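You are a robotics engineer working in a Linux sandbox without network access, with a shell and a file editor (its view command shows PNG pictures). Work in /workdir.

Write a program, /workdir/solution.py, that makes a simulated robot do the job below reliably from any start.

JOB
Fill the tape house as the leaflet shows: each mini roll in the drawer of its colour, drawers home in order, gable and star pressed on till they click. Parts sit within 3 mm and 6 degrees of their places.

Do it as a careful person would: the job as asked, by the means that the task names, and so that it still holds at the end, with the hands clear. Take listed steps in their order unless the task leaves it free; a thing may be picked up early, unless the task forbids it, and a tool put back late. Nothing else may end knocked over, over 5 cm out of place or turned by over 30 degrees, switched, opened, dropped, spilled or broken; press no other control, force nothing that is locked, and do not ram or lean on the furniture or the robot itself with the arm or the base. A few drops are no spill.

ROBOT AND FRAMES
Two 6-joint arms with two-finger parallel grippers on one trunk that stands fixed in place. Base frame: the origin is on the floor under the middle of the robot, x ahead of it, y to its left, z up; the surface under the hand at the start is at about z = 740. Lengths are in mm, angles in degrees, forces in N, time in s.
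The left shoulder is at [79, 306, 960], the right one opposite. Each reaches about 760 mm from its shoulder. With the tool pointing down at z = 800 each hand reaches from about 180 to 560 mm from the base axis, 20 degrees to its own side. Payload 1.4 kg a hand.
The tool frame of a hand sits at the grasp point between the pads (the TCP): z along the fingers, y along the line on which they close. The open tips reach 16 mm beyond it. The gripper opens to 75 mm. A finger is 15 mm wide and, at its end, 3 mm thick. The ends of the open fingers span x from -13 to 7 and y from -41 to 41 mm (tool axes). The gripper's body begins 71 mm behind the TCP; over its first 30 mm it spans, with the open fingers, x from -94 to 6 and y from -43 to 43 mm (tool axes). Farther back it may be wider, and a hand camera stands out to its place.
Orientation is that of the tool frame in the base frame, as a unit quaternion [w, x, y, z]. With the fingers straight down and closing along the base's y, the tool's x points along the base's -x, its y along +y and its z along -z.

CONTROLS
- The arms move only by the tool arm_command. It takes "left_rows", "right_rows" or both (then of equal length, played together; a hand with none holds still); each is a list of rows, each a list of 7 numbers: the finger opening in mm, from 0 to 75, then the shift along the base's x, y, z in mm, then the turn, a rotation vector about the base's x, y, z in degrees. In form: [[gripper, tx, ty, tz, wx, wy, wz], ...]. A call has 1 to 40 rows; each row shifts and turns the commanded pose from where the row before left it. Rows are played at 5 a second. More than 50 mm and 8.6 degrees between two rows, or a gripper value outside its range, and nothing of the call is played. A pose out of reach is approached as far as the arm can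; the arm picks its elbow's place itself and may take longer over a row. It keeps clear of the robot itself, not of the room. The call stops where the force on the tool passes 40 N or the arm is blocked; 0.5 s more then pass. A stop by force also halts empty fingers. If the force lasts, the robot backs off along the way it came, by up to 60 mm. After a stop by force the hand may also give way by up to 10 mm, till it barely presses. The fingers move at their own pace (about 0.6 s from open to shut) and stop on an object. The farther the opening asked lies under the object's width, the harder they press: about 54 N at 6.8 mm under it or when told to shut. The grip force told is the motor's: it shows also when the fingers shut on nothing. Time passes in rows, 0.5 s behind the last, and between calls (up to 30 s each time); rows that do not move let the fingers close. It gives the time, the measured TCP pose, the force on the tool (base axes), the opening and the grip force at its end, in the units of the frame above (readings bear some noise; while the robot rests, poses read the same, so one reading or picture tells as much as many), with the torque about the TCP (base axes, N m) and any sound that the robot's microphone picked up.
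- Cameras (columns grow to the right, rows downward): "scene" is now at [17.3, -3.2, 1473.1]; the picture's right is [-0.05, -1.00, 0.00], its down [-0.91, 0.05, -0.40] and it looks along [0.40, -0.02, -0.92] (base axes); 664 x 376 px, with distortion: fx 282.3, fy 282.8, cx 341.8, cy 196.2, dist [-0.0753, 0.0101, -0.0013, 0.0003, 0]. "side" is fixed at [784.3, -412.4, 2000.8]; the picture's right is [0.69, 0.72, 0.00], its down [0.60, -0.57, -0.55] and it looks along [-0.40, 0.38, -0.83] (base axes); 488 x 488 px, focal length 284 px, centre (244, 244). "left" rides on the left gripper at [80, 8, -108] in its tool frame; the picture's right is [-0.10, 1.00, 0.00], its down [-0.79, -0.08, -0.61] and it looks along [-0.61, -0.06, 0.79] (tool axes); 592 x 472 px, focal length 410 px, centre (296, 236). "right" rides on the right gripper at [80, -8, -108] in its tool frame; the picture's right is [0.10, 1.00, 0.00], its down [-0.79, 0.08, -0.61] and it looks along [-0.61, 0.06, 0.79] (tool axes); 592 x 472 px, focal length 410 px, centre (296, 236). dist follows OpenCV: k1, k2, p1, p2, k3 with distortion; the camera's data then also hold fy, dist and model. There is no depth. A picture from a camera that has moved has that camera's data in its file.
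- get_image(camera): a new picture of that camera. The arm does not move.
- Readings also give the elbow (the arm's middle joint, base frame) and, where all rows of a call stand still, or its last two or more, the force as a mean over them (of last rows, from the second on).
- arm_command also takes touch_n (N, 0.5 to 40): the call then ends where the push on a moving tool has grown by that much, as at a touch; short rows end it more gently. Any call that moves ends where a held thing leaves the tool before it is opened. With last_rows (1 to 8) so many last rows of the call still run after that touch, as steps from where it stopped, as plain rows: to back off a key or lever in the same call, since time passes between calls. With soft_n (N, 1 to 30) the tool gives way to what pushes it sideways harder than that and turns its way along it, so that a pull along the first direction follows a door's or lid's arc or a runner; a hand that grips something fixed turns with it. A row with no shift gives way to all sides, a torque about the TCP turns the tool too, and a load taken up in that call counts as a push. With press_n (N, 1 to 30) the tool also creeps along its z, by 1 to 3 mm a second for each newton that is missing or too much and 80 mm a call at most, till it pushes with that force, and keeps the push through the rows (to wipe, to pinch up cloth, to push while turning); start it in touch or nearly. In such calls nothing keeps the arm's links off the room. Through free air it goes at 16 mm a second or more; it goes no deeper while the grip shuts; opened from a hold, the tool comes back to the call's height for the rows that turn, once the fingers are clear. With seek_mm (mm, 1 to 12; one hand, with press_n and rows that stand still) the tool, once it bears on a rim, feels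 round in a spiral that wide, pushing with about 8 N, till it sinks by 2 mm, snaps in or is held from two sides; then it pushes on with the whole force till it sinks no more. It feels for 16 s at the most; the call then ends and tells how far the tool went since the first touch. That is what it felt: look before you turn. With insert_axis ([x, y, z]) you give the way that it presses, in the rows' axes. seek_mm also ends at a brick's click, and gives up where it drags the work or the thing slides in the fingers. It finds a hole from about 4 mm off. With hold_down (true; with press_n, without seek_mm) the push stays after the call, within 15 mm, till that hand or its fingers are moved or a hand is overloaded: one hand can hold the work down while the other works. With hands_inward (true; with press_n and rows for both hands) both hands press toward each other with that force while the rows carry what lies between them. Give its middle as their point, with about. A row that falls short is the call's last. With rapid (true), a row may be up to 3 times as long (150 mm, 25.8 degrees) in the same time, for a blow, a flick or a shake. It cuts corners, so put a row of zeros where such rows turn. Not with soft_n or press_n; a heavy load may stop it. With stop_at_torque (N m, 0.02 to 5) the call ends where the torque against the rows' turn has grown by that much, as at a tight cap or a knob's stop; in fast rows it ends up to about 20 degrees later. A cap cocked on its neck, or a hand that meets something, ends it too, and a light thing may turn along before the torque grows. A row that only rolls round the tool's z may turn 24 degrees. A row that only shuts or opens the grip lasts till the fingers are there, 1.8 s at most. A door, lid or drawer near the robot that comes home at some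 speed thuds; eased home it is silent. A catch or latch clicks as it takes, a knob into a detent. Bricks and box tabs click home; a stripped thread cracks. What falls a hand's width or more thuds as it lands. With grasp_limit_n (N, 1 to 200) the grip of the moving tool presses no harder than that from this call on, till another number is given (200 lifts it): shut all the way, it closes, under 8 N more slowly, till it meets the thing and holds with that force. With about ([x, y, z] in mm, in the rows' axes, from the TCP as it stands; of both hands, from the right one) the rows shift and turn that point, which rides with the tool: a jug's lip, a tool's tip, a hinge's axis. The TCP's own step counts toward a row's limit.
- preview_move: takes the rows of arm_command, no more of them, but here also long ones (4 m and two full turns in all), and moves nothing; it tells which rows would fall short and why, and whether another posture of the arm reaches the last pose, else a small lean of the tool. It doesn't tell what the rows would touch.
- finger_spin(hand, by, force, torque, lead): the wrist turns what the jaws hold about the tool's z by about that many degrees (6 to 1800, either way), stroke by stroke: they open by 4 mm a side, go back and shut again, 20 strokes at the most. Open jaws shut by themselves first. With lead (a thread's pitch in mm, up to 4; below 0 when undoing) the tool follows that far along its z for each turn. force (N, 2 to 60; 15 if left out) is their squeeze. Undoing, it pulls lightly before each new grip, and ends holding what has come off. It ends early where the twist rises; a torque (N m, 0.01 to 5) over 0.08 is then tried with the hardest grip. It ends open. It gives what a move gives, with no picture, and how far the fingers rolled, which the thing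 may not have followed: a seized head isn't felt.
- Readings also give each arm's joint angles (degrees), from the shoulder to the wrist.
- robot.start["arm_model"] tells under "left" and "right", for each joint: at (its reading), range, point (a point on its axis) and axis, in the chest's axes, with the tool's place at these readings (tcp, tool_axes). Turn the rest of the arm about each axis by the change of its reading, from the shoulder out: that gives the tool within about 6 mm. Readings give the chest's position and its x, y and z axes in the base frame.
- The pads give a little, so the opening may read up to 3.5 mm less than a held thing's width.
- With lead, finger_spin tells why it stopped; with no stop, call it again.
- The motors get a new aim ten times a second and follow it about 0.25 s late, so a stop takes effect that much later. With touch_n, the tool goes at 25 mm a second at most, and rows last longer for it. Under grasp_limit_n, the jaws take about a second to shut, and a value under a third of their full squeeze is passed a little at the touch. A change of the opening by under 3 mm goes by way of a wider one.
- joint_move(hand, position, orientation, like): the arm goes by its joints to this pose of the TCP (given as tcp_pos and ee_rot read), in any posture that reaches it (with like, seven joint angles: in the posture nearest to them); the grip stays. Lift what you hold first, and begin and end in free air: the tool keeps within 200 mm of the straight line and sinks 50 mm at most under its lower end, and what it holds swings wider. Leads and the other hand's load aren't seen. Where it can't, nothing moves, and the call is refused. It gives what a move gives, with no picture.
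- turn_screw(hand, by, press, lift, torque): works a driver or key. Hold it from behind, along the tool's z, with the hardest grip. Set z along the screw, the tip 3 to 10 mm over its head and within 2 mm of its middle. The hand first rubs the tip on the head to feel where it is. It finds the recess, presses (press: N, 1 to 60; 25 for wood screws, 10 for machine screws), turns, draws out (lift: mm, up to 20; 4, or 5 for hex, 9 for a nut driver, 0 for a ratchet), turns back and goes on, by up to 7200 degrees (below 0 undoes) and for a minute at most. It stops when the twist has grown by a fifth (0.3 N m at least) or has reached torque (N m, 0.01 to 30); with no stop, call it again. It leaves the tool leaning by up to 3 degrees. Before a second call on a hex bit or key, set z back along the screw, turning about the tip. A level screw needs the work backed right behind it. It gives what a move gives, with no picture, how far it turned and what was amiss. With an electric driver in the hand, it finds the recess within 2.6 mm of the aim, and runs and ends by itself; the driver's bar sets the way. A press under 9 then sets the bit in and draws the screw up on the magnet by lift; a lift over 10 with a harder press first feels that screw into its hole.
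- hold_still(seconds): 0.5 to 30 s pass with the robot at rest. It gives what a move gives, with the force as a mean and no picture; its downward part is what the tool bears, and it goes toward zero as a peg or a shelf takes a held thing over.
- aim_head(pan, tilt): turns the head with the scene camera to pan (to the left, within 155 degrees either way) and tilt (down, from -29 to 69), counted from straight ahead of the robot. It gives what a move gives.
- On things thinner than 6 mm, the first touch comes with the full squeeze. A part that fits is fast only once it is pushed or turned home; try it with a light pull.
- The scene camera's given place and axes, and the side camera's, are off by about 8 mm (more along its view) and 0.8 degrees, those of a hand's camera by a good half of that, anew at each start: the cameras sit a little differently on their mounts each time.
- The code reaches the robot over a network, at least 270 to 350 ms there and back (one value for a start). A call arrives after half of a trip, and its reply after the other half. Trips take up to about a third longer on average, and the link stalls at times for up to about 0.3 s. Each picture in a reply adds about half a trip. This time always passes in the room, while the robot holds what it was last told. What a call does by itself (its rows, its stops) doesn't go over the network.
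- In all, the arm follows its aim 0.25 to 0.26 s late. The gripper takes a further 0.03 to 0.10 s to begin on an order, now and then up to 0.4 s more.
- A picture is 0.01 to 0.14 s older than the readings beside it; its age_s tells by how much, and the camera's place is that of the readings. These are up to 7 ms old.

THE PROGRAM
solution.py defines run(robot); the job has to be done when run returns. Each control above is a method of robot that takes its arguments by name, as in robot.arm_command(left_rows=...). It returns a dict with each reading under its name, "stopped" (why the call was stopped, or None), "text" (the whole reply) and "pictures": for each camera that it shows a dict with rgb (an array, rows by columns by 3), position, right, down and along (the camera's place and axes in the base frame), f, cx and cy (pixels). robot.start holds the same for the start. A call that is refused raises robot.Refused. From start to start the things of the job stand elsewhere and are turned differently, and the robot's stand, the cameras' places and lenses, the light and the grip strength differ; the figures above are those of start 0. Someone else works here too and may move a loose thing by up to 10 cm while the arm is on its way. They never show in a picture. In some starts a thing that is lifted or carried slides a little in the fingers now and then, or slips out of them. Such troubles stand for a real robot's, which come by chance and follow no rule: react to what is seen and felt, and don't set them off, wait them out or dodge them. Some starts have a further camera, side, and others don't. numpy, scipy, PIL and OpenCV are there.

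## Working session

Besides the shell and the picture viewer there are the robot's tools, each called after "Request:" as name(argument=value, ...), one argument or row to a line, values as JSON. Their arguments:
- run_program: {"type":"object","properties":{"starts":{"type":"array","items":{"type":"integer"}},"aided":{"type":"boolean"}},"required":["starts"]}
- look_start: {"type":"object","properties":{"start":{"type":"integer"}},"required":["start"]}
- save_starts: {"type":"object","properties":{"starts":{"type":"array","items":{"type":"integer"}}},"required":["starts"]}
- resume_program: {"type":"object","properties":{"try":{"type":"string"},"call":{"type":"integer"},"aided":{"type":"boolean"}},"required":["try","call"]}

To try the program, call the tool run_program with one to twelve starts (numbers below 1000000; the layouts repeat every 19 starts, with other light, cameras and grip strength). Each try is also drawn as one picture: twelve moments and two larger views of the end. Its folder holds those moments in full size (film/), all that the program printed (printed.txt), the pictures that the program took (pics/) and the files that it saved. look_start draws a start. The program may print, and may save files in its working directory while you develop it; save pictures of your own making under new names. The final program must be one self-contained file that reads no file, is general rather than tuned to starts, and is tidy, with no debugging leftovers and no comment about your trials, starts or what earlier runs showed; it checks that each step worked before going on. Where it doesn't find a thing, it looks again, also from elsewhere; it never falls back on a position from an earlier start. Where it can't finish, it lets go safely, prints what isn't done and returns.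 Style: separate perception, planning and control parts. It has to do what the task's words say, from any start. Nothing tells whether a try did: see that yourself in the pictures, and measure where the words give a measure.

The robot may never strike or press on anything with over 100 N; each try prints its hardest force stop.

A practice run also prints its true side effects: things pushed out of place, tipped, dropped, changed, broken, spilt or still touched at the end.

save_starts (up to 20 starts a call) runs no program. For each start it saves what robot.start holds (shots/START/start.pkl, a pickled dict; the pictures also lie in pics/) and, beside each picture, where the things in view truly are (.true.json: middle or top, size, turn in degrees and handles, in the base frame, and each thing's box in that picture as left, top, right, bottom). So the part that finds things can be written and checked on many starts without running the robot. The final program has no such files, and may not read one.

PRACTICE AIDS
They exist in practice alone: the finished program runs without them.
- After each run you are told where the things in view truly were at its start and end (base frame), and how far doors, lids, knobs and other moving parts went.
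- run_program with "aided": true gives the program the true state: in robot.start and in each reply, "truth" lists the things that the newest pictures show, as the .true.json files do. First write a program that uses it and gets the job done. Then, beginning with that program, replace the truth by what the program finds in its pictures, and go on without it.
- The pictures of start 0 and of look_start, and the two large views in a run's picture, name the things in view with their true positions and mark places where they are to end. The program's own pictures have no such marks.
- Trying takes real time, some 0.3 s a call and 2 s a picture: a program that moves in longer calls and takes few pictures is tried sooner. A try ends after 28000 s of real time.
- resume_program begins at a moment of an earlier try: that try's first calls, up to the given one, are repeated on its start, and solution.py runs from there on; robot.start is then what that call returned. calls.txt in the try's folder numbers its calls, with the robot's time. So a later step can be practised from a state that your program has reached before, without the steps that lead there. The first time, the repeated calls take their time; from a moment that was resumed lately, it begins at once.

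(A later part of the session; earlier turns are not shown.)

```bash
cd /workdir/dev/src; cat 60_* 64_*
```

```text
# =============================================================================
# Planning: room around the arm, and routes through it
# =============================================================================

def balls(points, radius):
    return np.c_[points, np.full(len(points), radius)]


FINGER_BALLS = np.vstack([balls(finger.skin, 0.0) for finger in FINGERS.values()])
BODY_BALLS = np.vstack([balls(box(np.linspace(-82, -6, 5), np.linspace(-44, 44, 6), (-78, -92)), 13.0),
                        balls(box([-44], [0], (-115, -140, -165)), 42.0), balls(box((0, 25, 50), [0], [-122]), 15.0),
                        balls(box((76, 86), (-8, 8), (-106, -118)), 14.0)])
FINGER_SIDES = np.repeat(list(FINGERS), [len(finger.skin) for finger in FINGERS.values()])
FAR = 40.0
TRUNK_FRONT = 135.0


def placed(things):
    """Things as obstacles: shapes with poses."""
    return [(thing.shape, thing.pose) for thing in things]


def skin_of(things, frame):
    """Points all over some things, in a frame."""
    return np.vstack([np.zeros((0, 3)), *(carry(inverse(frame) @ thing.pose, thing.shape.skin) for thing in things)])


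def room_among(obstacles, points, radii=0.0):
    """For each row of points, the least distance of their balls from any obstacle."""
    radii = np.broadcast_to(radii, points.shape[1])
    room = np.full(len(points), FAR)
    low, high = points.min(axis=1) - radii.max(), points.max(axis=1) + radii.max()
    for shape, place in obstacles:
        corners = carry(place, box(*shape.bulk.bounds.T))
        bottom, top = corners.min(axis=0) - 0.7 * FAR, corners.max(axis=0) + 0.7 * FAR
        rows = np.flatnonzero(((low < top) & (high > bottom)).all(axis=1))
        near = points[rows]
        row, column = np.nonzero(((near + radii[:, None] > bottom) & (near - radii[:, None] < top)).all(axis=2))
        if len(row):
            gaps = shape.bulk.distance(carry(inverse(place), near[row, column])) - radii[column]
            np.minimum.at(room, rows[row], gaps)
    return room


class Space:
    """The room that an arm, and what it holds, has among the things."""

    def __init__(self, world, arm, ignore=(), with_other_hand=False):
        self.world, self.arm = world, arm
        load = skin_of([thing for thing in world.things if thing.root is arm and thing not in ignore], arm.pose)
        self.carried = np.vstack([FINGER_BALLS, BODY_BALLS, balls(load, 0.0)])
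        self.obstacles = placed(thing for thing in world.things if thing.root is not arm and thing not in ignore)
        self.obstacles += [part for other in world.arms if with_other_hand and other is not arm
                           for part in hand_parts(other.pose, other.opening)]

    def balls(self, tools, joints, openings):
        """The centres of the balls that fill the load, the hand and the forearm, and their radii."""
        frames = self.arm.frames(joints)
        hand = carry(tools, self.carried[:, :3])
        hand[:, :len(FINGER_SIDES)] += FINGER_SIDES[:, None] * (tools[:, :3, 1] * openings[:, None] / 2)[:, None]
        links = [carry(frames[2], box([FOREARM[0] / 2], [0], (0, 65, 130, 195))),
                 carry(frames[3], [(0, 0, 0), (0, 0, 50)])]
        return np.concatenate([hand, *links], axis=1), np.r_[self.carried[:, 3], np.full(6, 45.0)]

    def room(self, tools, openings):
        """The room at each tool pose: below zero in a collision or out of reach."""
        joints = self.arm.solve(tools)
        room = np.full(len(tools), -50.0)
        able = slack(joints) > 1.5
        if able.any():
            points, radii = self.balls(tools[able], joints[able], np.broadcast_to(openings, len(tools))[able])
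            inside = self.world.inside_rims(points) + RIM_WIDTH - radii
            ahead = np.where(points[..., 2] < 1000, points[..., 0] - radii - TRUNK_FRONT, FAR)[:, :-6]
            room[able] = np.min([room_among(self.obstacles, points, radii), inside.min(axis=1), ahead.min(axis=1),
                                 (points[..., 2] - radii).min(axis=1) - TABLE], axis=0)
        return room


def to_polar(arm, tool):
    """A tool pose as bearing, radius and height from the shoulder's axis, twist, and two angles of swing."""
    x, y, _ = tool[:3, 3] - arm.chain.shoulder
    bearing = math.degrees(math.atan2(y, x))
    hand = turn("z", -bearing) @ tool @ FINGERS_DOWN
    twist = yaw_of(hand)
    return np.r_[bearing, math.hypot(x, y), tool[2, 3], twist, turn_vector((turn("z", -twist) @ hand)[:3, :3])[:2]]


def from_polar(arm, polar):
    bearing, radius, height, twist = polar.T[:4]
    swing = identities([len(polar)])
    swing[:, :3, :3] = Rotation.from_rotvec(np.c_[polar[:, 4:], np.zeros(len(polar))], degrees=True).as_matrix()
    return upright(*arm.chain.shoulder[:2], height, bearing) @ upright(radius, 0, 0, twist) @ swing @ FINGERS_DOWN


POLAR_SCALE = np.array([7.5, 1.0, 1.0, 3.0, 4.0, 4.0])


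def route(space, start, goal, opening, wanted_room=12.0):
    """Tool poses that lead from start to goal clear of all things, low where possible; None if there is no way."""
    arm = space.arm
    ends = np.array([to_polar(arm, start), to_polar(arm, goal)])
    lifts, pulls = grid((0, 30, 65, 100, 150, 210), (0, 70, 160))
    detours = np.c_[np.zeros(len(lifts)), -pulls, lifts, np.zeros((len(lifts), 3))][1:]
    nodes = np.vstack([ends, *(end + detours for end in ends)])
    nodes = np.vstack([nodes, *(np.c_[nodes[2:, :3], np.tile(end[3:], (len(nodes) - 2, 1))] for end in ends)])
    nodes = nodes[np.sort(np.unique(np.c_[nodes, np.arange(len(nodes)) == 1].round(), axis=0, return_index=True)[1])]
    rooms = space.room(from_polar(arm, nodes), opening)
    if rooms[1] <= -50:
        return None
    ends_room = rooms[:2].clip(None, wanted_room)
    nodes = nodes[(rooms > wanted_room) | (np.arange(len(nodes)) < 2)]
    lengths = np.linalg.norm((nodes[:, None] - nodes) * POLAR_SCALE, axis=2)
    costs, legs = lengths + 30.0, {}
    while True:
        way = shortest_way(costs)
        if way is None:
            return None
        for a, b in zip(way, way[1:]):
            if (a, b) not in legs:
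                leg = np.linspace(nodes[a], nodes[b], int(lengths[a, b] / 14) + 2)
                from_ends = np.linalg.norm((leg[:, None] - ends) * POLAR_SCALE, axis=2)
                needed = (ends_room - 1.0 + 0.15 * (from_ends - 45).clip(0)).min(axis=1).clip(None, wanted_room)
                legs[a, b] = from_polar(arm, leg)
                if (space.room(legs[a, b], opening) < needed)[1:].any():
                    costs[a, b] = np.inf
                    break
        else:
            return np.concatenate([legs[a, b] for a, b in zip(way, way[1:])])


def shortest_way(costs):
    """The cheapest chain of nodes from node 0 to node 1."""
    total, before = np.full(len(costs), np.inf), np.zeros(len(costs), int)
    total[0] = 0.0
    for _ in range(4):
        through = total[:, None] + costs
        better = through.min(axis=0) < total
        total[better], before[better] = through.min(axis=0)[better], through.argmin(axis=0)[better]
    way = [1]
    while np.isfinite(total[1]) and way[0] != 0:
        way.insert(0, before[way[0]])
    return way if way[0] == 0 else None


def best_view(world, weights, highest_only=False):
    """The arm and tool pose from which the most of the weighted table spots show, and how well each one does."""
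    options = []
    wanted = np.flatnonzero(weights > 0.03 * weights.max())
    stations = ((280, 1000), (430, 960), (380, 900), (520, 940), (550, 890))[:2 if highest_only else None]
    bearings, yaws, tilts = grid(np.arange(-42, 43, 14), (-60, -30, 0, 30, 60), (0, 15, 30))
    for arm in world.arms:
        tools = np.concatenate([upright(*arm.chain.shoulder[:2], height, bearings) @ shift(radius)
                                @ pointing(yaws, tilts) for radius, height in stations])
        if arm.chain.side not in world.rims:
            tools = tools[arm.chain.side * (tools[:, 1, 3] - arm.chain.shoulder[1]) < -30]
        tools = tools[Space(world, arm).room(tools, arm.opening) > 25]
        points = carry(inverse(tools @ arm.mount), TABLE_SPOTS[wanted])
        across, down = (points[..., k] / points[..., 2].clip(1) for k in (0, 1))
        inside = (np.abs(across) < 0.62) & (down > -0.48) & (down < np.where(np.abs(across) > 0.3, 0.4, -0.05))
        scores = inside * plainness(points)
        for k in np.argsort(-(scores @ weights[wanted]))[:40]:
            shown = np.zeros(len(weights))
            shown[wanted] = scores[k]
            for thing in world.things:
                if thing.shape not in SMALL and shown.any():
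                    back = inverse(thing.pose)
                    eye = (back @ tools[k] @ arm.mount)[:3, 3]
                    shown[shown > 0] *= ~thing.shape.bulk.hides(carry(back, TABLE_SPOTS[shown > 0]), eye)
            way = np.abs(arm.solve(tools[k]) - arm.joints).max()
            options.append((shown @ weights / (1 + way / 200), arm, tools[k], shown))
    return max(options, key=lambda option: option[0])[1:]
# =============================================================================
# Planning: how to take a thing, and where to carry or slide it
# =============================================================================

class Grasp(NamedTuple):
    """The tool's pose in a thing's frame. With no width, the shut fingers push or hook the thing."""

    seat: np.ndarray
    width: float
    lift: float
    cost: float = 0.0

    @property
    def opening(self):
        return min(MAX_OPENING, self.width + 20.0) if self.width else 0.0


class Move(NamedTuple):
    cost: float
    arm: ArmModel
    grasp: Grasp
    goal: np.ndarray
    blockers: tuple = ()


def pinch(spot, depth, yaw, tilt):
    """The tool with its pads on a spot, and its tips past that spot by a depth."""
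    return shift(*spot) @ pointing(yaw, tilt) @ shift(z=depth - 16.0)


def fingertip(spot, yaw, tilt, roll=0.0):
    """The tool with the front corner of its shut fingers on a spot."""
    return shift(*spot) @ pointing(yaw, tilt, roll) @ shift(-7.0, 0.0, -16.0)


def tilt_cost(tilt):
    return tilt ** 2 / 60


def drawer_grasps():
    for tilt in (0, 15, 30, 40, 47):
        for yaw in (0, 180):
            for back in (0.0, 13.0)[:1 + (tilt > 30)]:
                seat = turn("z", yaw) @ pinch((-back, 0, 15 + tilt / 20), 9.0, 0, tilt)
                yield Grasp(seat, 48.0, 32.0, tilt_cost(tilt) + back)
            yield Grasp(pinch((-5.9, 0, 14 + tilt / 20), 8.0, yaw + 90, tilt), 59.8, 32.0, tilt_cost(tilt) + 12)


GRASPS = {
    ROLL: [Grasp(pinch((0, 0, 12.5 + tilt / 40), 4.0 + tilt / 30, yaw, tilt), 35.0, 22.0, tilt_cost(tilt))
           for tilt in (0, 15, 30, 40, 48) for yaw in range(0, 360, 20)],
    DRAWER: list(drawer_grasps()),
    HOUSE: [Grasp(pinch((28, y, 87), 12.0, yaw, tilt), 56.0, 32.0, tilt_cost(tilt) + abs(y) / 4)
            for tilt in (0, 15, 30, 45) for yaw in (90, 270) for y in (0, -54, 54, -98, 98)],
    GABLE: [Grasp(pinch((0, 0, 52), 16.0, yaw, tilt), 16.0, 48.0, tilt_cost(tilt))
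            for tilt in (0, 10, 20, 30, 40, 48) for yaw in (90, 270)],
    BLOCK: [Grasp(pinch((0, 0, 11 + tilt / 12), 6.0, yaw, tilt), 50.0 if yaw % 180 else 60.0, 24.0, tilt_cost(tilt))
            for tilt in (15, 30, 40, 47) for yaw in (0, 90, 180, 270)],
    HOLDER: [Grasp(pinch((0, y, 11 + tilt / 15), 6.0, yaw, tilt), 60.0, 24.0, tilt_cost(tilt) + abs(y) / 8)
             for tilt in (0, 25, 45) for yaw in (90, 270) for y in (0, -100, 100)],
    STAR: [*(Grasp(pinch((0, 0, 36), 12.0, yaw, tilt), 12.0, 45.0, tilt_cost(tilt))
             for tilt in (0, 15, 30, 40, 48) for yaw in (90, 270)),
           *(Grasp(pinch((0, 0, 40.4), 10.0, yaw, tilt), 45.6, 40.0, tilt_cost(tilt) + 15)
             for tilt in (0, 15, 30, 40, 48) for yaw in (0, 180))]}
STOWING_GRASP = Grasp(pinch((-21, 0, 16), 8.0, 0, 33), 48.0, 32.0)
PUSHING_SEAT, PUSHING_OPENING = fingertip((-24, 0, 14), 0, 42), 26.0
# A drawer's way into its cubby: depth, slant (1 is the full one), and room from the wall and the floor.
ENTRY = ((-6.0, 1.0, 3.0), (3.5, 1.0, 3.0), (4.0, 1.0, -2.0), (9.0, 0.85, -2.0), (16.0, 0.35, -1.0),
         (22.0, 0.1, 0.2), (30.0, 0.0, 0.7))
# The hollows of small parts: the height of the rim, the radius, and how deep a fingertip may go in.
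CUPS = {ROLL: (15.0, 10.85, (7.0, 5.5, 4.0)), DRAWER: (26.0, 21.0, (12.0, 9.0, 6.0))}


def entering(cubby, side, depth, slant, room):
    """A drawer's pose in the house's frame, with its nose up and turned away from the wall on one side."""
    corner = cubby @ shift(-24.3, side * (24.75 - room), room)
    return corner @ turn("z", -7.0 * side * slant) @ turn("y", -12.0 * slant) @ shift(depth - 24.0, -24.0 * side)


def strain(arm, tools):
    """A cost that grows as the joints near their limits."""
    left = slack(arm.solve(tools))
    return np.where(left > 2.0, 2.0 * (20.0 - left).clip(0), np.inf)


def landing_costs(space, tools, grasps):
    """What it costs to come down from above to each tool pose; infinite where the hand has no room."""
    lifts, openings = np.array([(grasp.lift, grasp.opening) for grasp in grasps]).T
    costs = strain(space.arm, tools)
    for share in (0.0, 0.5, 1.0):
        able = np.isfinite(costs)
        room = space.room(shift(z=share * lifts[able]) @ tools[able], openings[able])
        costs[able] += np.where(room > 2.0, 3.0 * (7.0 - room).clip(0), np.inf)
    return costs


def takeable(world, arm, place, grasps, ignore=()):
    """The grasps that an arm can take on a thing at some place, with their costs, the cheapest first."""
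    if not grasps:
        return []
    costs = landing_costs(Space(world, arm, ignore), place @ np.array([grasp.seat for grasp in grasps]), grasps)
    return sorted(((cost + grasp.cost, grasp) for cost, grasp in zip(costs, grasps) if np.isfinite(cost)),
                  key=lambda option: option[0])


def graspable(world, thing):
    return any(takeable(world, arm, thing.pose, GRASPS[thing.shape]) for arm in world.arms)


def plan_carry(world, thing, goals, costs, grasps=None):
    """The cheapest way to lift a thing to one of the goals, or None."""
    moves = []
    for arm in world.arms:
        space = Space(world, arm, ignore=world.family(thing))
        for cost, grasp in takeable(world, arm, thing.pose, grasps or GRASPS[thing.shape])[:12]:
            best = np.argsort(costs + strain(arm, goals @ grasp.seat))[:12]
            totals = cost + costs[best] + landing_costs(space, goals[best] @ grasp.seat, [grasp] * len(best))
            moves.append(Move(totals.min(), arm, grasp, goals[best[totals.argmin()]]))
    return min((move for move in moves if np.isfinite(move.cost)), key=lambda move: move.cost, default=None)


def free_places(world, thing, shunned):
    """Poses in easy reach where a small thing would stand well clear of the others, with their costs."""
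    spots = shift(*grid(np.arange(275.0, 600.0, 25.0), np.arange(-650.0, 651.0, 25.0), [TABLE]))
    reach = np.min([gap(spots, pose(arm.chain.shoulder)) for arm in world.arms], axis=0)
    spots = spots[(reach < 520) & (reach > 230) & (world.inside_rims(spots[:, :3, 3]) > 110)]
    others = placed(other for other in world.things if other.root is other and other is not thing)
    rim = carry(spots, prism([*circle(thing.shape.bulk.radius, 12), (0, 0)], 2, [8.0]))
    room = np.minimum(room_among(others, rim), room_among(shunned, rim) + 10)
    costs = gap(spots, thing.pose) / 6 + 2.0 * (28.0 - room).clip(0)
    best = [k for k in np.argsort(costs) if room[k] > 10][:24]
    yaws = np.arange(-180.0, 180.0, 30.0)
    return (spots[best, None] @ turn("z", yaws)).reshape(-1, 4, 4), np.add.outer(costs[best], np.abs(yaws) / 12).ravel()


def sweep(thing, goal):
    """The poses through which a thing slides to a goal."""
    length = gap(thing.pose, goal) + thing.shape.bulk.radius * np.radians(abs(wrap(yaw_of(goal) - yaw_of(thing.pose))))
    return between(thing.pose, goal, int(length / 20) + 2)


def plan_slide(world, thing, choices, score, least_gain, ignore=()):
    """The slide over the table that lowers a score most, or None. Choices are grasps, each with its goals.

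    Small parts that can be lifted away do not bar a slide; they are listed as its blockers.
    """
    family = world.family(thing)
    loose = [other for other in world.things if other.root is other and other.shape in SMALL and other is not thing
             and gap(other.pose, thing.pose) < 400 and graspable(world, other)]
    ignored = [member for other in (*loose, *ignore) for member in world.family(other)]
    fixed = placed(other for other in world.things if other not in ignored + family)
    skin, now = skin_of(family, thing.pose), score(thing.pose[None])[0]
    needed = min(6.0, room_among(fixed, carry(thing.pose[None], skin))[0] - 1.0)

    @functools.cache
    def fits(goal_bytes):
        points = carry(sweep(thing, np.frombuffer(goal_bytes).reshape(4, 4)), skin)
        return room_among(fixed, points).min() > needed and world.inside_rims(points).min() > 0

    grasps, goals_of = [grasp for grasp, _ in choices], {id(grasp): goals for grasp, goals in choices}
    options, scores_of = [], {}
    for arm in world.arms:
        for cost, grasp in takeable(world, arm, thing.pose, grasps, ignored + family * (thing.shape in SMALL))[:20]:
            goals = goals_of[id(grasp)]
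            if id(goals) not in scores_of:
                scores_of[id(goals)] = score(goals)
            scores = scores_of[id(goals)]
            totals = np.where(scores < now - least_gain, scores + (cost + strain(arm, goals @ grasp.seat)) / 3, np.inf)
            options += [Move(total, arm, grasp, goal) for total, goal in zip(totals, goals) if np.isfinite(total)]
    moves, tried = [], 0
    for move in sorted(options, key=lambda move: move.cost):
        if not fits(move.goal.tobytes()):
            continue
        tried += 1
        if len(moves) > 10 or tried > 150:
            break
        poses = sweep(thing, move.goal)
        tools = np.vstack([poses, [shift(z=move.grasp.lift) @ move.goal]]) @ move.grasp.seat
        space = Space(world, move.arm, ignored + family)
        if space.room(tools, move.grasp.opening).min() > 2.0 and np.ptp(np.diff(move.arm.solve(tools), axis=0)) < 90:
            hand = space.balls(tools, move.arm.solve(tools), np.full(len(tools), move.grasp.opening))
            blockers = tuple(other for other in loose if room_among(placed([other]), *hand).min() < 4
                             or room_among([(thing.shape, p) for p in poses], skin_of([other], np.eye(4))[None]) < 7)
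            moves.append(move._replace(cost=move.cost + 25.0 * len(blockers), blockers=blockers))
    return min(moves, key=lambda move: move.cost, default=None)


def hooks(world, thing):
    """Ways to put the shut fingers into a roll or a drawer, each with the goals that it may be drawn to."""
    rim, radius, depths = CUPS[thing.shape]
    shoulder = min((arm.chain.shoulder for arm in world.arms), key=lambda spot: gap(pose(spot), thing.pose))
    outward = upright(*thing.pose[:3, 3], np.degrees(np.arctan2(*(thing.pose[:2, 3] - shoulder[:2])[::-1])))
    angles, ways = grid(np.arange(0.0, 360.0, 15.0), (25.0, 45.0, 70.0, 100.0, 140.0, 190.0))
    goals = shift(ways * np.cos(np.radians(angles)), ways * np.sin(np.radians(angles))) @ thing.pose
    for yaw, tilt, roll in zip(*grid((-25, 0, 25), (20, 35, 45, 50, 55, 60), (0, -40, 40, -75, 75, -100, 100))):
        tool = pointing(yaw, tilt, roll)
        points = carry(tool, HOOK_POINTS)
        for rank, depth in enumerate(depths):
            sunk = points[points[:, 2] < points[:, 2].min() + depth]
            middle = (sunk.min(axis=0) + sunk.max(axis=0)) / 2
            spare = radius - np.linalg.norm((sunk - middle)[:, :2], axis=1).max()
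            if spare > 0.5:
                spot = (-max(0.0, spare - 2), 0.0, rim - depth / 2)
                cost = tilt_cost(tilt) + abs(roll) / 8 + 5.0 * max(0.0, 3 - spare) + 10.0 * rank
                yield Grasp(inverse(thing.pose) @ outward @ pose(spot - middle) @ tool, 0.0, 20.0, cost), goals


HOOK_POINTS = np.vstack([finger.bulk.surface(1.5) for finger in FINGERS.values()])
HOOK_POINTS = HOOK_POINTS[HOOK_POINTS[:, 2] > -12]


def remoteness(world, places):
    """How hard a small part is to get at: its distance from the nearer shoulder, and more behind a large thing."""
    ways = np.array([arm.chain.shoulder for arm in world.arms])[:, None] * (1, 1, 0) - places[:, :3, 3] * (1, 1, 0)
    way = ways[np.linalg.norm(ways, axis=2).argmin(axis=0), np.arange(len(places))]
    reach = np.linalg.norm(way, axis=1)
    line = places[:, None, :3, 3] + (way / reach[:, None])[:, None] * np.arange(30, 150, 15)[:, None]
    large = placed(thing for thing in world.things if thing.shape not in SMALL)
    hidden = (36.0 - room_among(large, line + (0, 0, 8))).clip(0, 60)
    return np.maximum(reach, 560 + reach / 20) + 2.0 * hidden


def awkwardness(places, holds):
    """How hard a thing is to take at these places, by the best of some holds (arms, each with a grasp)."""
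    return np.min([grasp.cost / 3 + 3.0 * (15.0 - slack(arm.solve(places @ grasp.seat))).clip(0)
                   for arm, grasp in holds], axis=0)


def swings(world, thing):
    """Ways to swing a long thing about one end with the shut fingers at the other, each with its goals."""
    front, back = thing.shape.bulk.bounds[:, 0]
    middle, half = shift((front + back) / 2), (back - front) / 2
    full = bool(world.borne_by(thing))
    for face, end, yaw, tilt in zip(*grid((0, 180), (1, -1), (-40, -20, 0, 20, 40), (30, 38, 48))):
        pivot = thing.pose @ middle @ turn("z", face) @ shift(y=-end * 110.0)
        slant = math.tan(math.radians(tilt)) * math.cos(math.radians(yaw))
        touches = [((-half - 14.0, end * 100, 5.0), -end)]
        if thing.shape is HOLDER:
            touches.append(((13 + 20 * slant, end * 92, 20.0) if full else (35 + 11 * slant, end * 100, 5.0), end))
        for spot, sense in touches:
            seat = middle @ turn("z", face) @ fingertip(spot, yaw, tilt)
            goals = pivot @ turn("z", sense * np.arange(10.0, 66.0, 5.0)) @ inverse(pivot) @ thing.pose
            yield Grasp(seat, 0.0, 30.0, 30 + tilt_cost(tilt) + abs(yaw) / 2), goals


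def shoves(world, thing, home):
    """All ways to slide a large thing, with goals around its place and around a home."""
    x, y, yaw = grid((0, -40, -80, -140, 40, 80, 140), (0, -50, 50, -110, 110), np.arange(-90, 91, 15))
    goals = shift(x, y) @ thing.pose @ turn("z", yaw)
    x, y, yaw = grid((0, -30, -70, 30, 70, 120), (0, -35, 35, -90, 90), np.arange(-180, 180, 15))
    middle = shift(thing.shape.bulk.centre[0])
    goals = np.vstack([goals, shift(x, y) @ home @ middle @ turn("z", yaw) @ inverse(middle)])
    goals = goals[np.abs(wrap(yaw_of(goals) - yaw_of(thing.pose))) < 130]
    grasps = GRASPS[thing.shape]
    if thing.shape is HOLDER and world.borne_by(thing):
        grasps = [grasp._replace(seat=GABLE_IN_HOLDER @ grasp.seat, cost=grasp.cost + 60) for grasp in GRASPS[GABLE]]
    return [(grasp, goals) for grasp in grasps] + ([] if thing.shape is BLOCK else list(swings(world, thing)))


def zone(points, height):
    """The patch of the table that lies under those of some points that are lower than a height, as an obstacle."""
    spots = points[points[..., 2] < TABLE + height][:, :2]
    spots = (spots[:, None] + circle(10.0, 6)).reshape(-1, 2).round(-1)
    return Shape([prism(spots[ConvexHull(spots).vertices], 2, (-200, 200))], 1000.0), shift(z=TABLE)


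def swept(world, thing, move, height):
    """The zone through which a thing and the hand pass in a slide."""
    poses = sweep(thing, move.goal)
    tools = poses @ move.grasp.seat
    hand, radii = Space(world, move.arm).balls(tools, move.arm.solve(tools), np.full(len(tools), move.grasp.opening))
    hand[..., 2] -= radii
    return zone(np.concatenate([hand, carry(poses, thing.shape.skin)], axis=1), height)


def intrusion(zones, shape, places):
    """How deep a shape at each of these places lies in some zones."""
    points = carry(places, shape.skin[::5])
    depths = [(8.0 - area.bulk.distance(carry(inverse(place), points.reshape(-1, 3)))).clip(0) for area, place in zones]
    depths = np.sum(depths, axis=0).reshape(len(places), -1)
    return depths.max(axis=1) + 2.0 * depths.mean(axis=1)
```

```bash
cd /workdir/dev/src; cat 66_* 70_* 75_*
```

```text
# =============================================================================
# Planning: the steps of the job
# =============================================================================

WORK_ZONE = Shape([box((-205, 95), (-150, 150), (0, 30))], 50.0)
WORK_PLACE = upright(435.0, 20.0, TABLE, 0.0)


def astray(places):
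    """How far poses of the house are from those at which both arms can work on it."""
    middles = (places @ shift(42.0))[..., :2, 3] - (WORK_PLACE @ shift(42.0))[:2, 3]
    return np.linalg.norm(middles * (1.0, 0.7), axis=-1) + 2.0 * np.abs(yaw_of(places))


def displacement(shape, places, home):
    """How far the corners of a shape are from where they would be at its home, at the most."""
    corners = box(*shape.bulk.bounds.T)
    return np.linalg.norm(carry(places, corners) - carry(home, corners), axis=-1).max(axis=-1)


def handy(world, house, thing):
    """Whether a small part could be taken with the house at its work place."""
    grasps = GRASPS[thing.shape]
    for arm in world.arms:
        space = Space(world, arm, ignore=world.family(house))
        space.obstacles += [(HOUSE, shift(x) @ WORK_PLACE) for x in (0, 25)] * bool(thing.pose[0, 3] > 560)
        if np.isfinite(landing_costs(space, thing.pose @ np.array([grasp.seat for grasp in grasps]), grasps)).any():
            return True
    return False


def plan_house_slide(world, house):
    """A slide that brings the house nearer to its work place, or else one after which it can be gripped."""
    holds = list(itertools.product(world.arms, GRASPS[HOUSE]))
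    choices = shoves(world, house, WORK_PLACE)
    return (plan_slide(world, house, [choice for choice in choices if choice[0].width], astray, 12.0)
            or plan_slide(world, house, choices, lambda places: awkwardness(places, holds), 3.0))


def plan_fetching(world, thing, ignore=()):
    """A way to draw a small part nearer by its hollow."""
    return plan_slide(world, thing, list(hooks(world, thing)), lambda places: remoteness(world, places), 10.0, ignore)


def plan_way(world, thing):
    """A large thing that bars the way to a small part, and the zone that it has to leave; or None."""
    movable = [other for other in world.things if other.shape in (HOUSE, HOLDER, BLOCK)]
    for ignore in (*([other] for other in movable), movable):
        ignored = [member for other in ignore for member in world.family(other)]
        moves = [Move(cost, arm, grasp, thing.pose) for arm in world.arms
                 for cost, grasp in takeable(world, arm, thing.pose, GRASPS[thing.shape], ignored)]
        move = min(moves, key=lambda move: move.cost, default=None) or plan_fetching(world, thing, ignore)
        if move:
            way = swept(world, thing, move, 100.0)
            return max(ignore, key=lambda other: intrusion([way], other.shape, other.pose[None])[0]), way
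    return None


def plan_clearing(world, thing, shunned):
    """A way to lift a small part to a free place outside the shunned shapes."""
    return plan_carry(world, thing, *free_places(world, thing, shunned))


def plan_setting_down(world, arm):
    """A free place for what an arm holds, or None."""
    goals, costs = free_places(world, arm.load, [])
    space = Space(world, arm, ignore=world.family(arm.load))
    costs += landing_costs(space, goals @ inverse(arm.load.place), [arm.grasp] * len(goals))
    return goals[costs.argmin()] if np.isfinite(costs).any() else None


def insertion_cost(world, arm, house, drawer, side):
    cubby = CUBBIES[drawer.name]
    tools = house.pose @ np.array([entering(cubby, side, *stage) for stage in ENTRY]) @ STOWING_GRASP.seat
    tools = np.vstack([tools, house.pose @ cubby @ shift(np.array([0.0, -45.0])) @ PUSHING_SEAT])
    room = Space(world, arm, ignore=world.family(house) + world.family(drawer)).room(tools, 60.0).min()
    return strain(arm, tools).max() + 3.0 * max(0.0, 8.0 - room) if room > 2.0 else np.inf


def plan_stowing(world, house, drawer):
    """The cost, the arm and the leading side for taking a drawer into its cubby."""
    options = []
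    for arm in world.arms:
        for cost, _ in takeable(world, arm, drawer.pose, [STOWING_GRASP], world.family(drawer)):
            options += [(cost + insertion_cost(world, arm, house, drawer, side), arm, side) for side in (1, -1)]
    return min(options, key=lambda option: option[0], default=(np.inf, None, 0))


def at_station(house, drawer):
    return (np.abs((inverse(house.pose) @ drawer.pose)[:2, 3] - (-115, 0)) < (25, 70)).all()


def plan_station(world, house, drawer):
    """A way to set a drawer down before the house, with its knob as near to the robot's side as can be."""
    x, y, yaw = grid((-105, -125), (-60, 0, 60), np.arange(-180, 180, 15))
    goals = house.pose @ upright(x, y, 0, yaw)
    others = placed(thing for thing in world.things if thing.root is not drawer)
    free = room_among(others, carry(goals, DRAWER.skin)) > 12
    costs = 2.0 * np.abs(yaw) + np.abs(y) / 10
    return plan_carry(world, drawer, goals[free], costs[free])


def plan_drop(world, roll, drawer):
    """A way to carry a roll over a drawer, with the fingers' tips just above its rim."""
    moves, place = [], drawer.pose
    for arm in world.arms:
        space = Space(world, arm, ignore=[roll, drawer])
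        space.obstacles.append((DRAWER, shift(z=-9.0) @ place))
        yaws = np.arange(-180.0, 180.0, 20.0)
        for cost, grasp in takeable(world, arm, roll.pose, [g for g in GRASPS[ROLL] if g.cost <= tilt_cost(30)])[:8]:
            goals = place @ upright(0, 0, 31.0 - carry(grasp.seat, HOOK_POINTS)[:, 2].min(), yaws)
            totals = cost + landing_costs(space, goals @ grasp.seat, [grasp] * len(goals))
            totals += np.abs(arm.solve(goals @ grasp.seat) - arm.solve(roll.pose @ grasp.seat))[:, 5] / 20
            moves.append(Move(totals.min(), arm, grasp, goals[totals.argmin()]))
    return min((move for move in moves if np.isfinite(move.cost)), key=lambda move: move.cost, default=None)
# =============================================================================
# Control: moving a soft arm with friction in its joints
# =============================================================================

class Trouble(Exception):
    """A step did not go as planned."""


class NoWay(Trouble):
    """No clear way was found; nothing has moved."""


class Arm(ArmModel):
    """Moves one arm. Each joint is aimed ahead of its path by what its friction holds it back."""

    DRAG = np.array([0.23, 0.19, 0.42, 0.34, 0.46, 0.41]) + ArmModel.BACKLASH
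    DRAG_BY_LOAD = np.array([0.0, 0.07, 0.0, 0.0, 0.0, 0.0])
    SAG = np.array([0.0, 0.0, 0.14, 0.06, 0.0, 0.0])
    SCATTER = np.array([0.09, 0.2, 0.3, 0.24, 0.14, 0.13])

    def __init__(self, robot, name, world):
        super().__init__(name, np.round(robot.start["chest position"]), world.estimate)
        self.robot, self.world = robot, world
        self.take(robot.start)
        self.aim = self.joints
        self.tool_from_camera = inverse(camera_of(robot.start["pictures"][name])) @ self.chain.tool(self.joints)
        self.aim_error = Estimate()
        self.aim_error.add(np.zeros(6), floating(0.7, 0.1))
        self.grip = MAX_OPENING
        self.load = self.grasp = None
        world.arms.append(self)

    def take(self, reply):
        joints = np.delete(reply[f"{self.name}_joint angles"], 2)
        self.read(self.chain.sharpen(joints, reply[f"{self.name}_tcp_pos"]), reply[f"{self.name}_gripper_width"])
        self.force = np.array(reply[f"{self.name}_ft_force"])

    def play(self, aims, grip=None, **options):
        """Plays joint aims, one to a row, and returns the reply."""
        self.grip = self.grip if grip is None else grip
        targets = self.chain.tool(np.vstack([self.aim, aims]))
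        rows = []
        for before, after in zip(targets, targets[1:]):
            step = np.r_[after[:3, 3] - before[:3, 3], turn_vector(after[:3, :3] @ before[:3, :3].T)]
            parts = math.ceil(max(np.linalg.norm(step[:3]) / 49.5, np.linalg.norm(step[3:]) / 8.5, 1))
            rows += [[float(self.grip), *(step / parts).tolist()]] * parts
        for first in range(0, len(rows), 40):
            reply = self.robot.arm_command(**{f"{self.name}_rows": rows[first:first + 40]}, **options)
            for arm in self.world.arms:
                arm.take(reply)
            if reply["stopped"] or "out of reach" in reply["text"]:
                self.aim = self.joints
                self.aim_error.loosen(np.arange(6), floating(3.0, 0.6))
                raise Trouble(f"the {self.name} arm stopped: {reply['stopped'] or 'out of reach'}")
        self.aim = aims[-1]
        return reply

    def paced(self, tools, speed):
        """The joint angles along a path of tool poses, one for each row, eased in and out."""
        joints = self.solve(tools)
        if slack(joints).min() < -6.0:
            raise NoWay("a pose is out of reach")
        ways = np.linalg.norm(np.diff(tools[:, :3, 3], axis=0), axis=1)
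        turns = np.linalg.norm(turn_vector(tools[1:, :3, :3] @ tools[:-1, :3, :3].swapaxes(1, 2)), axis=1)
        swings = np.abs(np.diff(joints, axis=0)).max(axis=1)
        progress = np.r_[0.0, np.cumsum(np.maximum(ways, 5.5 * np.maximum(turns, swings)) + 1e-6)]
        ease = 2 + (speed > 100)
        rows = np.arange(math.ceil(5 * progress[-1] / speed) + ease - 1)
        steps = np.minimum(np.minimum(rows + 1, len(rows) - rows), ease)
        marks = np.cumsum(steps) / steps.sum() * progress[-1]
        return np.stack([np.interp(marks, progress, column) for column in joints.T], axis=1)

    @property
    def angles(self):
        """The joints' readings without their backlash."""
        return self.joints - self.BACKLASH * self.heading

    def led(self, path):
        """The aims that draw the joints along a path. A joint with no way to go keeps its aim."""
        aims, last = [self.aim], self.angles
        for joints, load in zip(path, self.chain.loads(path)):
            moving = np.abs(joints - last) > 0.03
            lead = (self.DRAG + self.DRAG_BY_LOAD * np.abs(load)) * np.sign(joints - last) - self.SAG
            aims.append(np.where(moving, joints + lead, aims[-1]))
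            last = np.where(moving, joints, last)
        return np.array(aims[1:])

    def nudge(self, goal, spot, lever):
        """A small correction by as few joints as will do, as each one that moves comes to rest a little off.

        What counts is the place of a spot in the tool's frame, and the turn at a lever's length.
        """
        centred = step_map(pose(-carry(self.pose, spot)))
        weights = np.repeat([1.0, np.radians(lever)], 3)
        rates = weights[:, None] * (centred @ self.chain.twists(self.frames(self.joints)))
        miss = weights * (centred @ step_map(self.pose) @ to_step(inverse(self.pose) @ goal))
        options = []
        for chosen in itertools.product((0, 1), repeat=6):
            step = np.linalg.lstsq(rates * chosen, miss, rcond=0.02)[0]
            scatter = (rates * chosen * self.SCATTER) ** 2
            options.append((((rates @ step - miss) ** 2).sum() + scatter.sum() + 0.02 * step @ step, step))
        step = min(options[1:], key=lambda option: option[0])[1]
        self.play(self.led(self.angles + np.outer((0.5, 1.0, 1.0), step)))

    def follow(self, tools, speed=200.0, grip=None, **options):
        return self.play(self.led(self.paced(tools, speed)), grip, **options)

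    def check_aim(self, goal):
        """Rows are relative, so the robot's aim is known only from where free moves come to rest."""
        frames = self.chain.frames(self.aim)
        rates = np.linalg.solve(self.chain.twists(frames), step_map(pose(frames[-1][:3, 3])))
        rates[:, 3:] = rates[:, 3:] @ frames[-1][:3, :3]
        self.aim_error.absorb(rates, self.angles - self.solve(goal), np.diag((2.0 * self.SCATTER) ** 2))
        self.aim = self.aim + rates @ self.aim_error.mean
        self.aim_error.loosen(np.arange(6), floating(0.03, 0.005))
        self.aim_error.mean[:] = 0.0

    def straight(self, *goals, speed=80.0, **options):
        corners = [self.pose, *goals]
        return self.follow(np.concatenate([between(a, b, 6) for a, b in zip(corners, goals)]), speed, **options)

    def travel(self, goal, grip=None, speed=200.0, alone=True):
        for other in self.world.arms:
            if alone and other is not self:
                other.park()
        opening = self.opening if grip is None else max(grip, self.opening)
        tools = route(Space(self.world, self, with_other_hand=True), self.pose, goal, opening)
        if tools is None:
            raise NoWay(f"the {self.name} arm finds no clear way")
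        self.follow(tools, speed, grip)
        self.check_aim(goal)

    def set_grip(self, grip, **options):
        return self.play([self.aim], grip, **options)

    def picture(self):
        data = self.robot.get_image(camera=self.name)["pictures"][self.name]
        self.read(self.chain.solve(camera_of(data) @ self.tool_from_camera), self.opening)
        return Picture(data)

    def look(self, *wanted):
        return self.world.observe(self, self.picture(), wanted)

    def park(self):
        rest = upright(*self.chain.shoulder[:2], 1010.0, 12.0 * self.chain.side) @ shift(190.0) @ FINGERS_DOWN
        if np.abs(self.solve(rest) - self.joints).max() > 8:
            self.travel(rest, alone=False)
# =============================================================================
# Control: taking, carrying and sliding things, guided by the hand's camera
# =============================================================================

def misfit(a, b, lever=40.0):
    """How far apart two poses are, with their turn counted at a lever's length."""
    step = to_step(inverse(a) @ b)
    return np.linalg.norm(np.r_[step[:3], lever * np.radians(step[3:])])


def watch(arm, *things):
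    """Takes a picture in which the things have to show, and a second one if they do not."""
    for _ in range(2):
        arm.look()
        unseen = [thing for thing in things if not arm.world.shows(thing)]
        if not unseen:
            return
    unseen[0].missed += LOST
    raise Trouble(f"the {unseen[0]} does not show where it should")


def settle(arm, goal, things, tolerance, tries=3, lever=15.0):
    """Looks and corrects till the tool is at a goal, which is a function of the estimate."""
    planned = goal()
    for left in range(tries, -1, -1):
        watch(arm, *things)
        if misfit(planned, goal()) > 25:
            raise Trouble(f"the {things[0]} has moved")
        spot = arm.load.place if arm.load else shift(z=10.0)
        miss = misfit(arm.pose @ spot, goal() @ spot, lever)
        if miss < tolerance or not left:
            return miss
        if miss > 6.0:
            arm.straight(goal(), speed=30.0)
        else:
            arm.nudge(goal(), spot[:3, 3], lever)


def reach(arm, thing, grasp):
    """Brings the hand down to a grasp."""
    def tool(height=0.0):
        return shift(z=height) @ thing.pose @ grasp.seat

    arm.travel(tool(grasp.lift), grip=grasp.opening)
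    settle(arm, lambda: tool(grasp.lift), [thing], 5.0 if grasp.width else 1.5)
    arm.straight(tool(), speed=45.0)
    if grasp.width:
        settle(arm, tool, [thing], 2.0, tries=1)


def clasp(arm, thing, grasp):
    """Shuts the fingers on a thing, which lines it up between the pads."""
    arm.set_grip(0.0, grasp_limit_n=25.0 if thing.shape in SMALL else 50.0)
    if not -5.0 < arm.opening - grasp.width < 2.5:
        arm.set_grip(grasp.opening)
        raise Trouble(f"the fingers did not close on the {thing} as they should")
    along_pads = to_step(inverse(arm.pose) @ thing.pose @ grasp.seat) * (1, 0, 1, 0, 1, 0)
    closing = np.abs(grasp.seat[:3, 1])
    play = np.r_[3.0 - 2.6 * closing, 0.7 + 3.0 * closing]
    thing.put(arm, from_step(along_pads) @ inverse(grasp.seat), play / 3, play)
    arm.load, arm.grasp = thing, grasp


def release(arm, opening):
    """Opens the fingers, and returns the pose in which they leave their load."""
    place = arm.load.pose
    arm.set_grip(min(MAX_OPENING, opening))
    arm.load.put_on_table(place, sliding(2.0, 2.0))
    arm.load = None
    return place


def lose(arm):
    """Notes that the load has slipped from the fingers."""
    arm.load.put_on_table(arm.load.pose, sliding(30.0, 30.0))
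    arm.load.missed, arm.load = LOST, None


def rise(arm, height, speed=60.0):
    arm.straight(shift(z=height) @ arm.pose, speed=speed)


def pick(arm, thing, grasp, height=12.0):
    reach(arm, thing, grasp)
    clasp(arm, thing, grasp)
    rise(arm, height, speed=40.0)
    watch(arm, thing)


def set_down(arm, goal):
    """Carries the load to a pose on the table, and lets it go there."""
    thing, grasp = arm.load, arm.grasp
    arm.travel(shift(z=13.0) @ goal @ inverse(thing.place))
    watch(arm, thing)
    arm.straight(shift(z=-0.5) @ goal @ inverse(thing.place), speed=30.0)
    release(arm, grasp.opening)
    rise(arm, grasp.lift)
    watch(arm, thing)


def carry_out(thing, move):
    pick(move.arm, thing, move.grasp)
    set_down(move.arm, move.goal)


def slide(thing, move):
    """Slides a thing over the table, in a grip or before the shut fingers."""
    arm, grasp = move.arm, move.grasp
    reach(arm, thing, grasp)
    tools = sweep(thing, move.goal) @ grasp.seat
    if grasp.width:
        clasp(arm, thing, grasp)
        arm.follow(tools, speed=70.0)
        release(arm, grasp.opening)
    else:
        thing.put_on_table(move.goal, sliding(6.0, 5.0))
        arm.follow(tools, speed=50.0)
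    rise(arm, grasp.lift)
    arm.look(arm.world.sought_as(thing))
    watch(arm, thing)


# =============================================================================
# Control: rolls into drawers, drawers into cubbies
# =============================================================================

def drop_in(arm, drawer, goal):
    """Lets the held roll go just inside a drawer's rim. The goal is its pose in the drawer's frame."""
    roll = arm.load

    def tool(height):
        return shift(z=height) @ drawer.pose @ goal @ inverse(roll.place)

    arm.travel(tool(16.0))
    settle(arm, lambda: tool(16.0), [drawer, roll], 3.0)
    arm.straight(tool(0.0), speed=25.0)
    settle(arm, lambda: tool(0.0), [drawer, roll], 1.2, tries=5, lever=5.0)
    release(arm, 47.0)
    if arm.opening < 44.0:
        arm.set_grip(25.0)
    roll.put(drawer, ROLL_SEAT, sliding(2.0, 0.0) + floating(0.3, 0.3), sliding(2.0, 0.0))
    rise(arm, 16.0)
    watch(arm, drawer, roll)


def enter(arm, house, cubby, side):
    """Leads the held drawer into its cubby: one corner first, then along the wall and the floor that it meets."""
    drawer = arm.load

    def tool(stage):
        return house.pose @ entering(cubby, side, *stage) @ inverse(drawer.place)

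    def depth():
        return (inverse(house.pose @ cubby) @ drawer.pose)[0, 3] + 48.0

    arm.travel(shift(-12.0) @ tool(ENTRY[0]))
    settle(arm, lambda: shift(-12.0) @ tool(ENTRY[0]), [house, drawer], 4.0)
    arm.straight(tool(ENTRY[0]), speed=25.0)
    settle(arm, lambda: tool(ENTRY[0]), [house, drawer], 1.2)
    for stages in (ENTRY[1:5], ENTRY[5:]):
        arm.straight(*map(tool, stages), speed=14.0)
        house.loosen(sliding(1.0, 0.5))
        watch(arm, house, drawer)
        if depth() < stages[-1][0] - 5.5:
            arm.straight(shift(-12.0) @ tool(ENTRY[0]), speed=25.0)
            raise Trouble(f"the {drawer} has caught on the house")
    seat = cubby @ shift(depth() - 48.0)
    release(arm, 60.0)
    drawer.put(house, seat, IN_CUBBY / 2, IN_CUBBY)


IN_CUBBY = np.array([3.0, 0.6, 0.6, 0.5, 1.5, 1.5])


def push_home(arm, house, drawer, cubby):
    """Pushes a drawer's front, to either side of its knob, till it is flush with the house."""
    def tool(out):
        return house.pose @ cubby @ shift(-out) @ PUSHING_SEAT

    out = -(inverse(cubby) @ drawer.place)[0, 3]
    if misfit(arm.pose, tool(out)) > 40:
        arm.travel(tool(out + 22.0), grip=PUSHING_OPENING)
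    else:
        arm.straight(tool(out + 14.0), speed=50.0)
        arm.set_grip(PUSHING_OPENING)
    watch(arm, house, drawer)
    arm.straight(tool(out + 3.0), tool(-3.0), speed=25.0)
    drawer.put(house, cubby, IN_CUBBY, IN_CUBBY)
    house.loosen(sliding(1.5, 0.7))
    arm.straight(shift(z=8.0) @ tool(28.0), speed=60.0)
    watch(arm, house, drawer)
```

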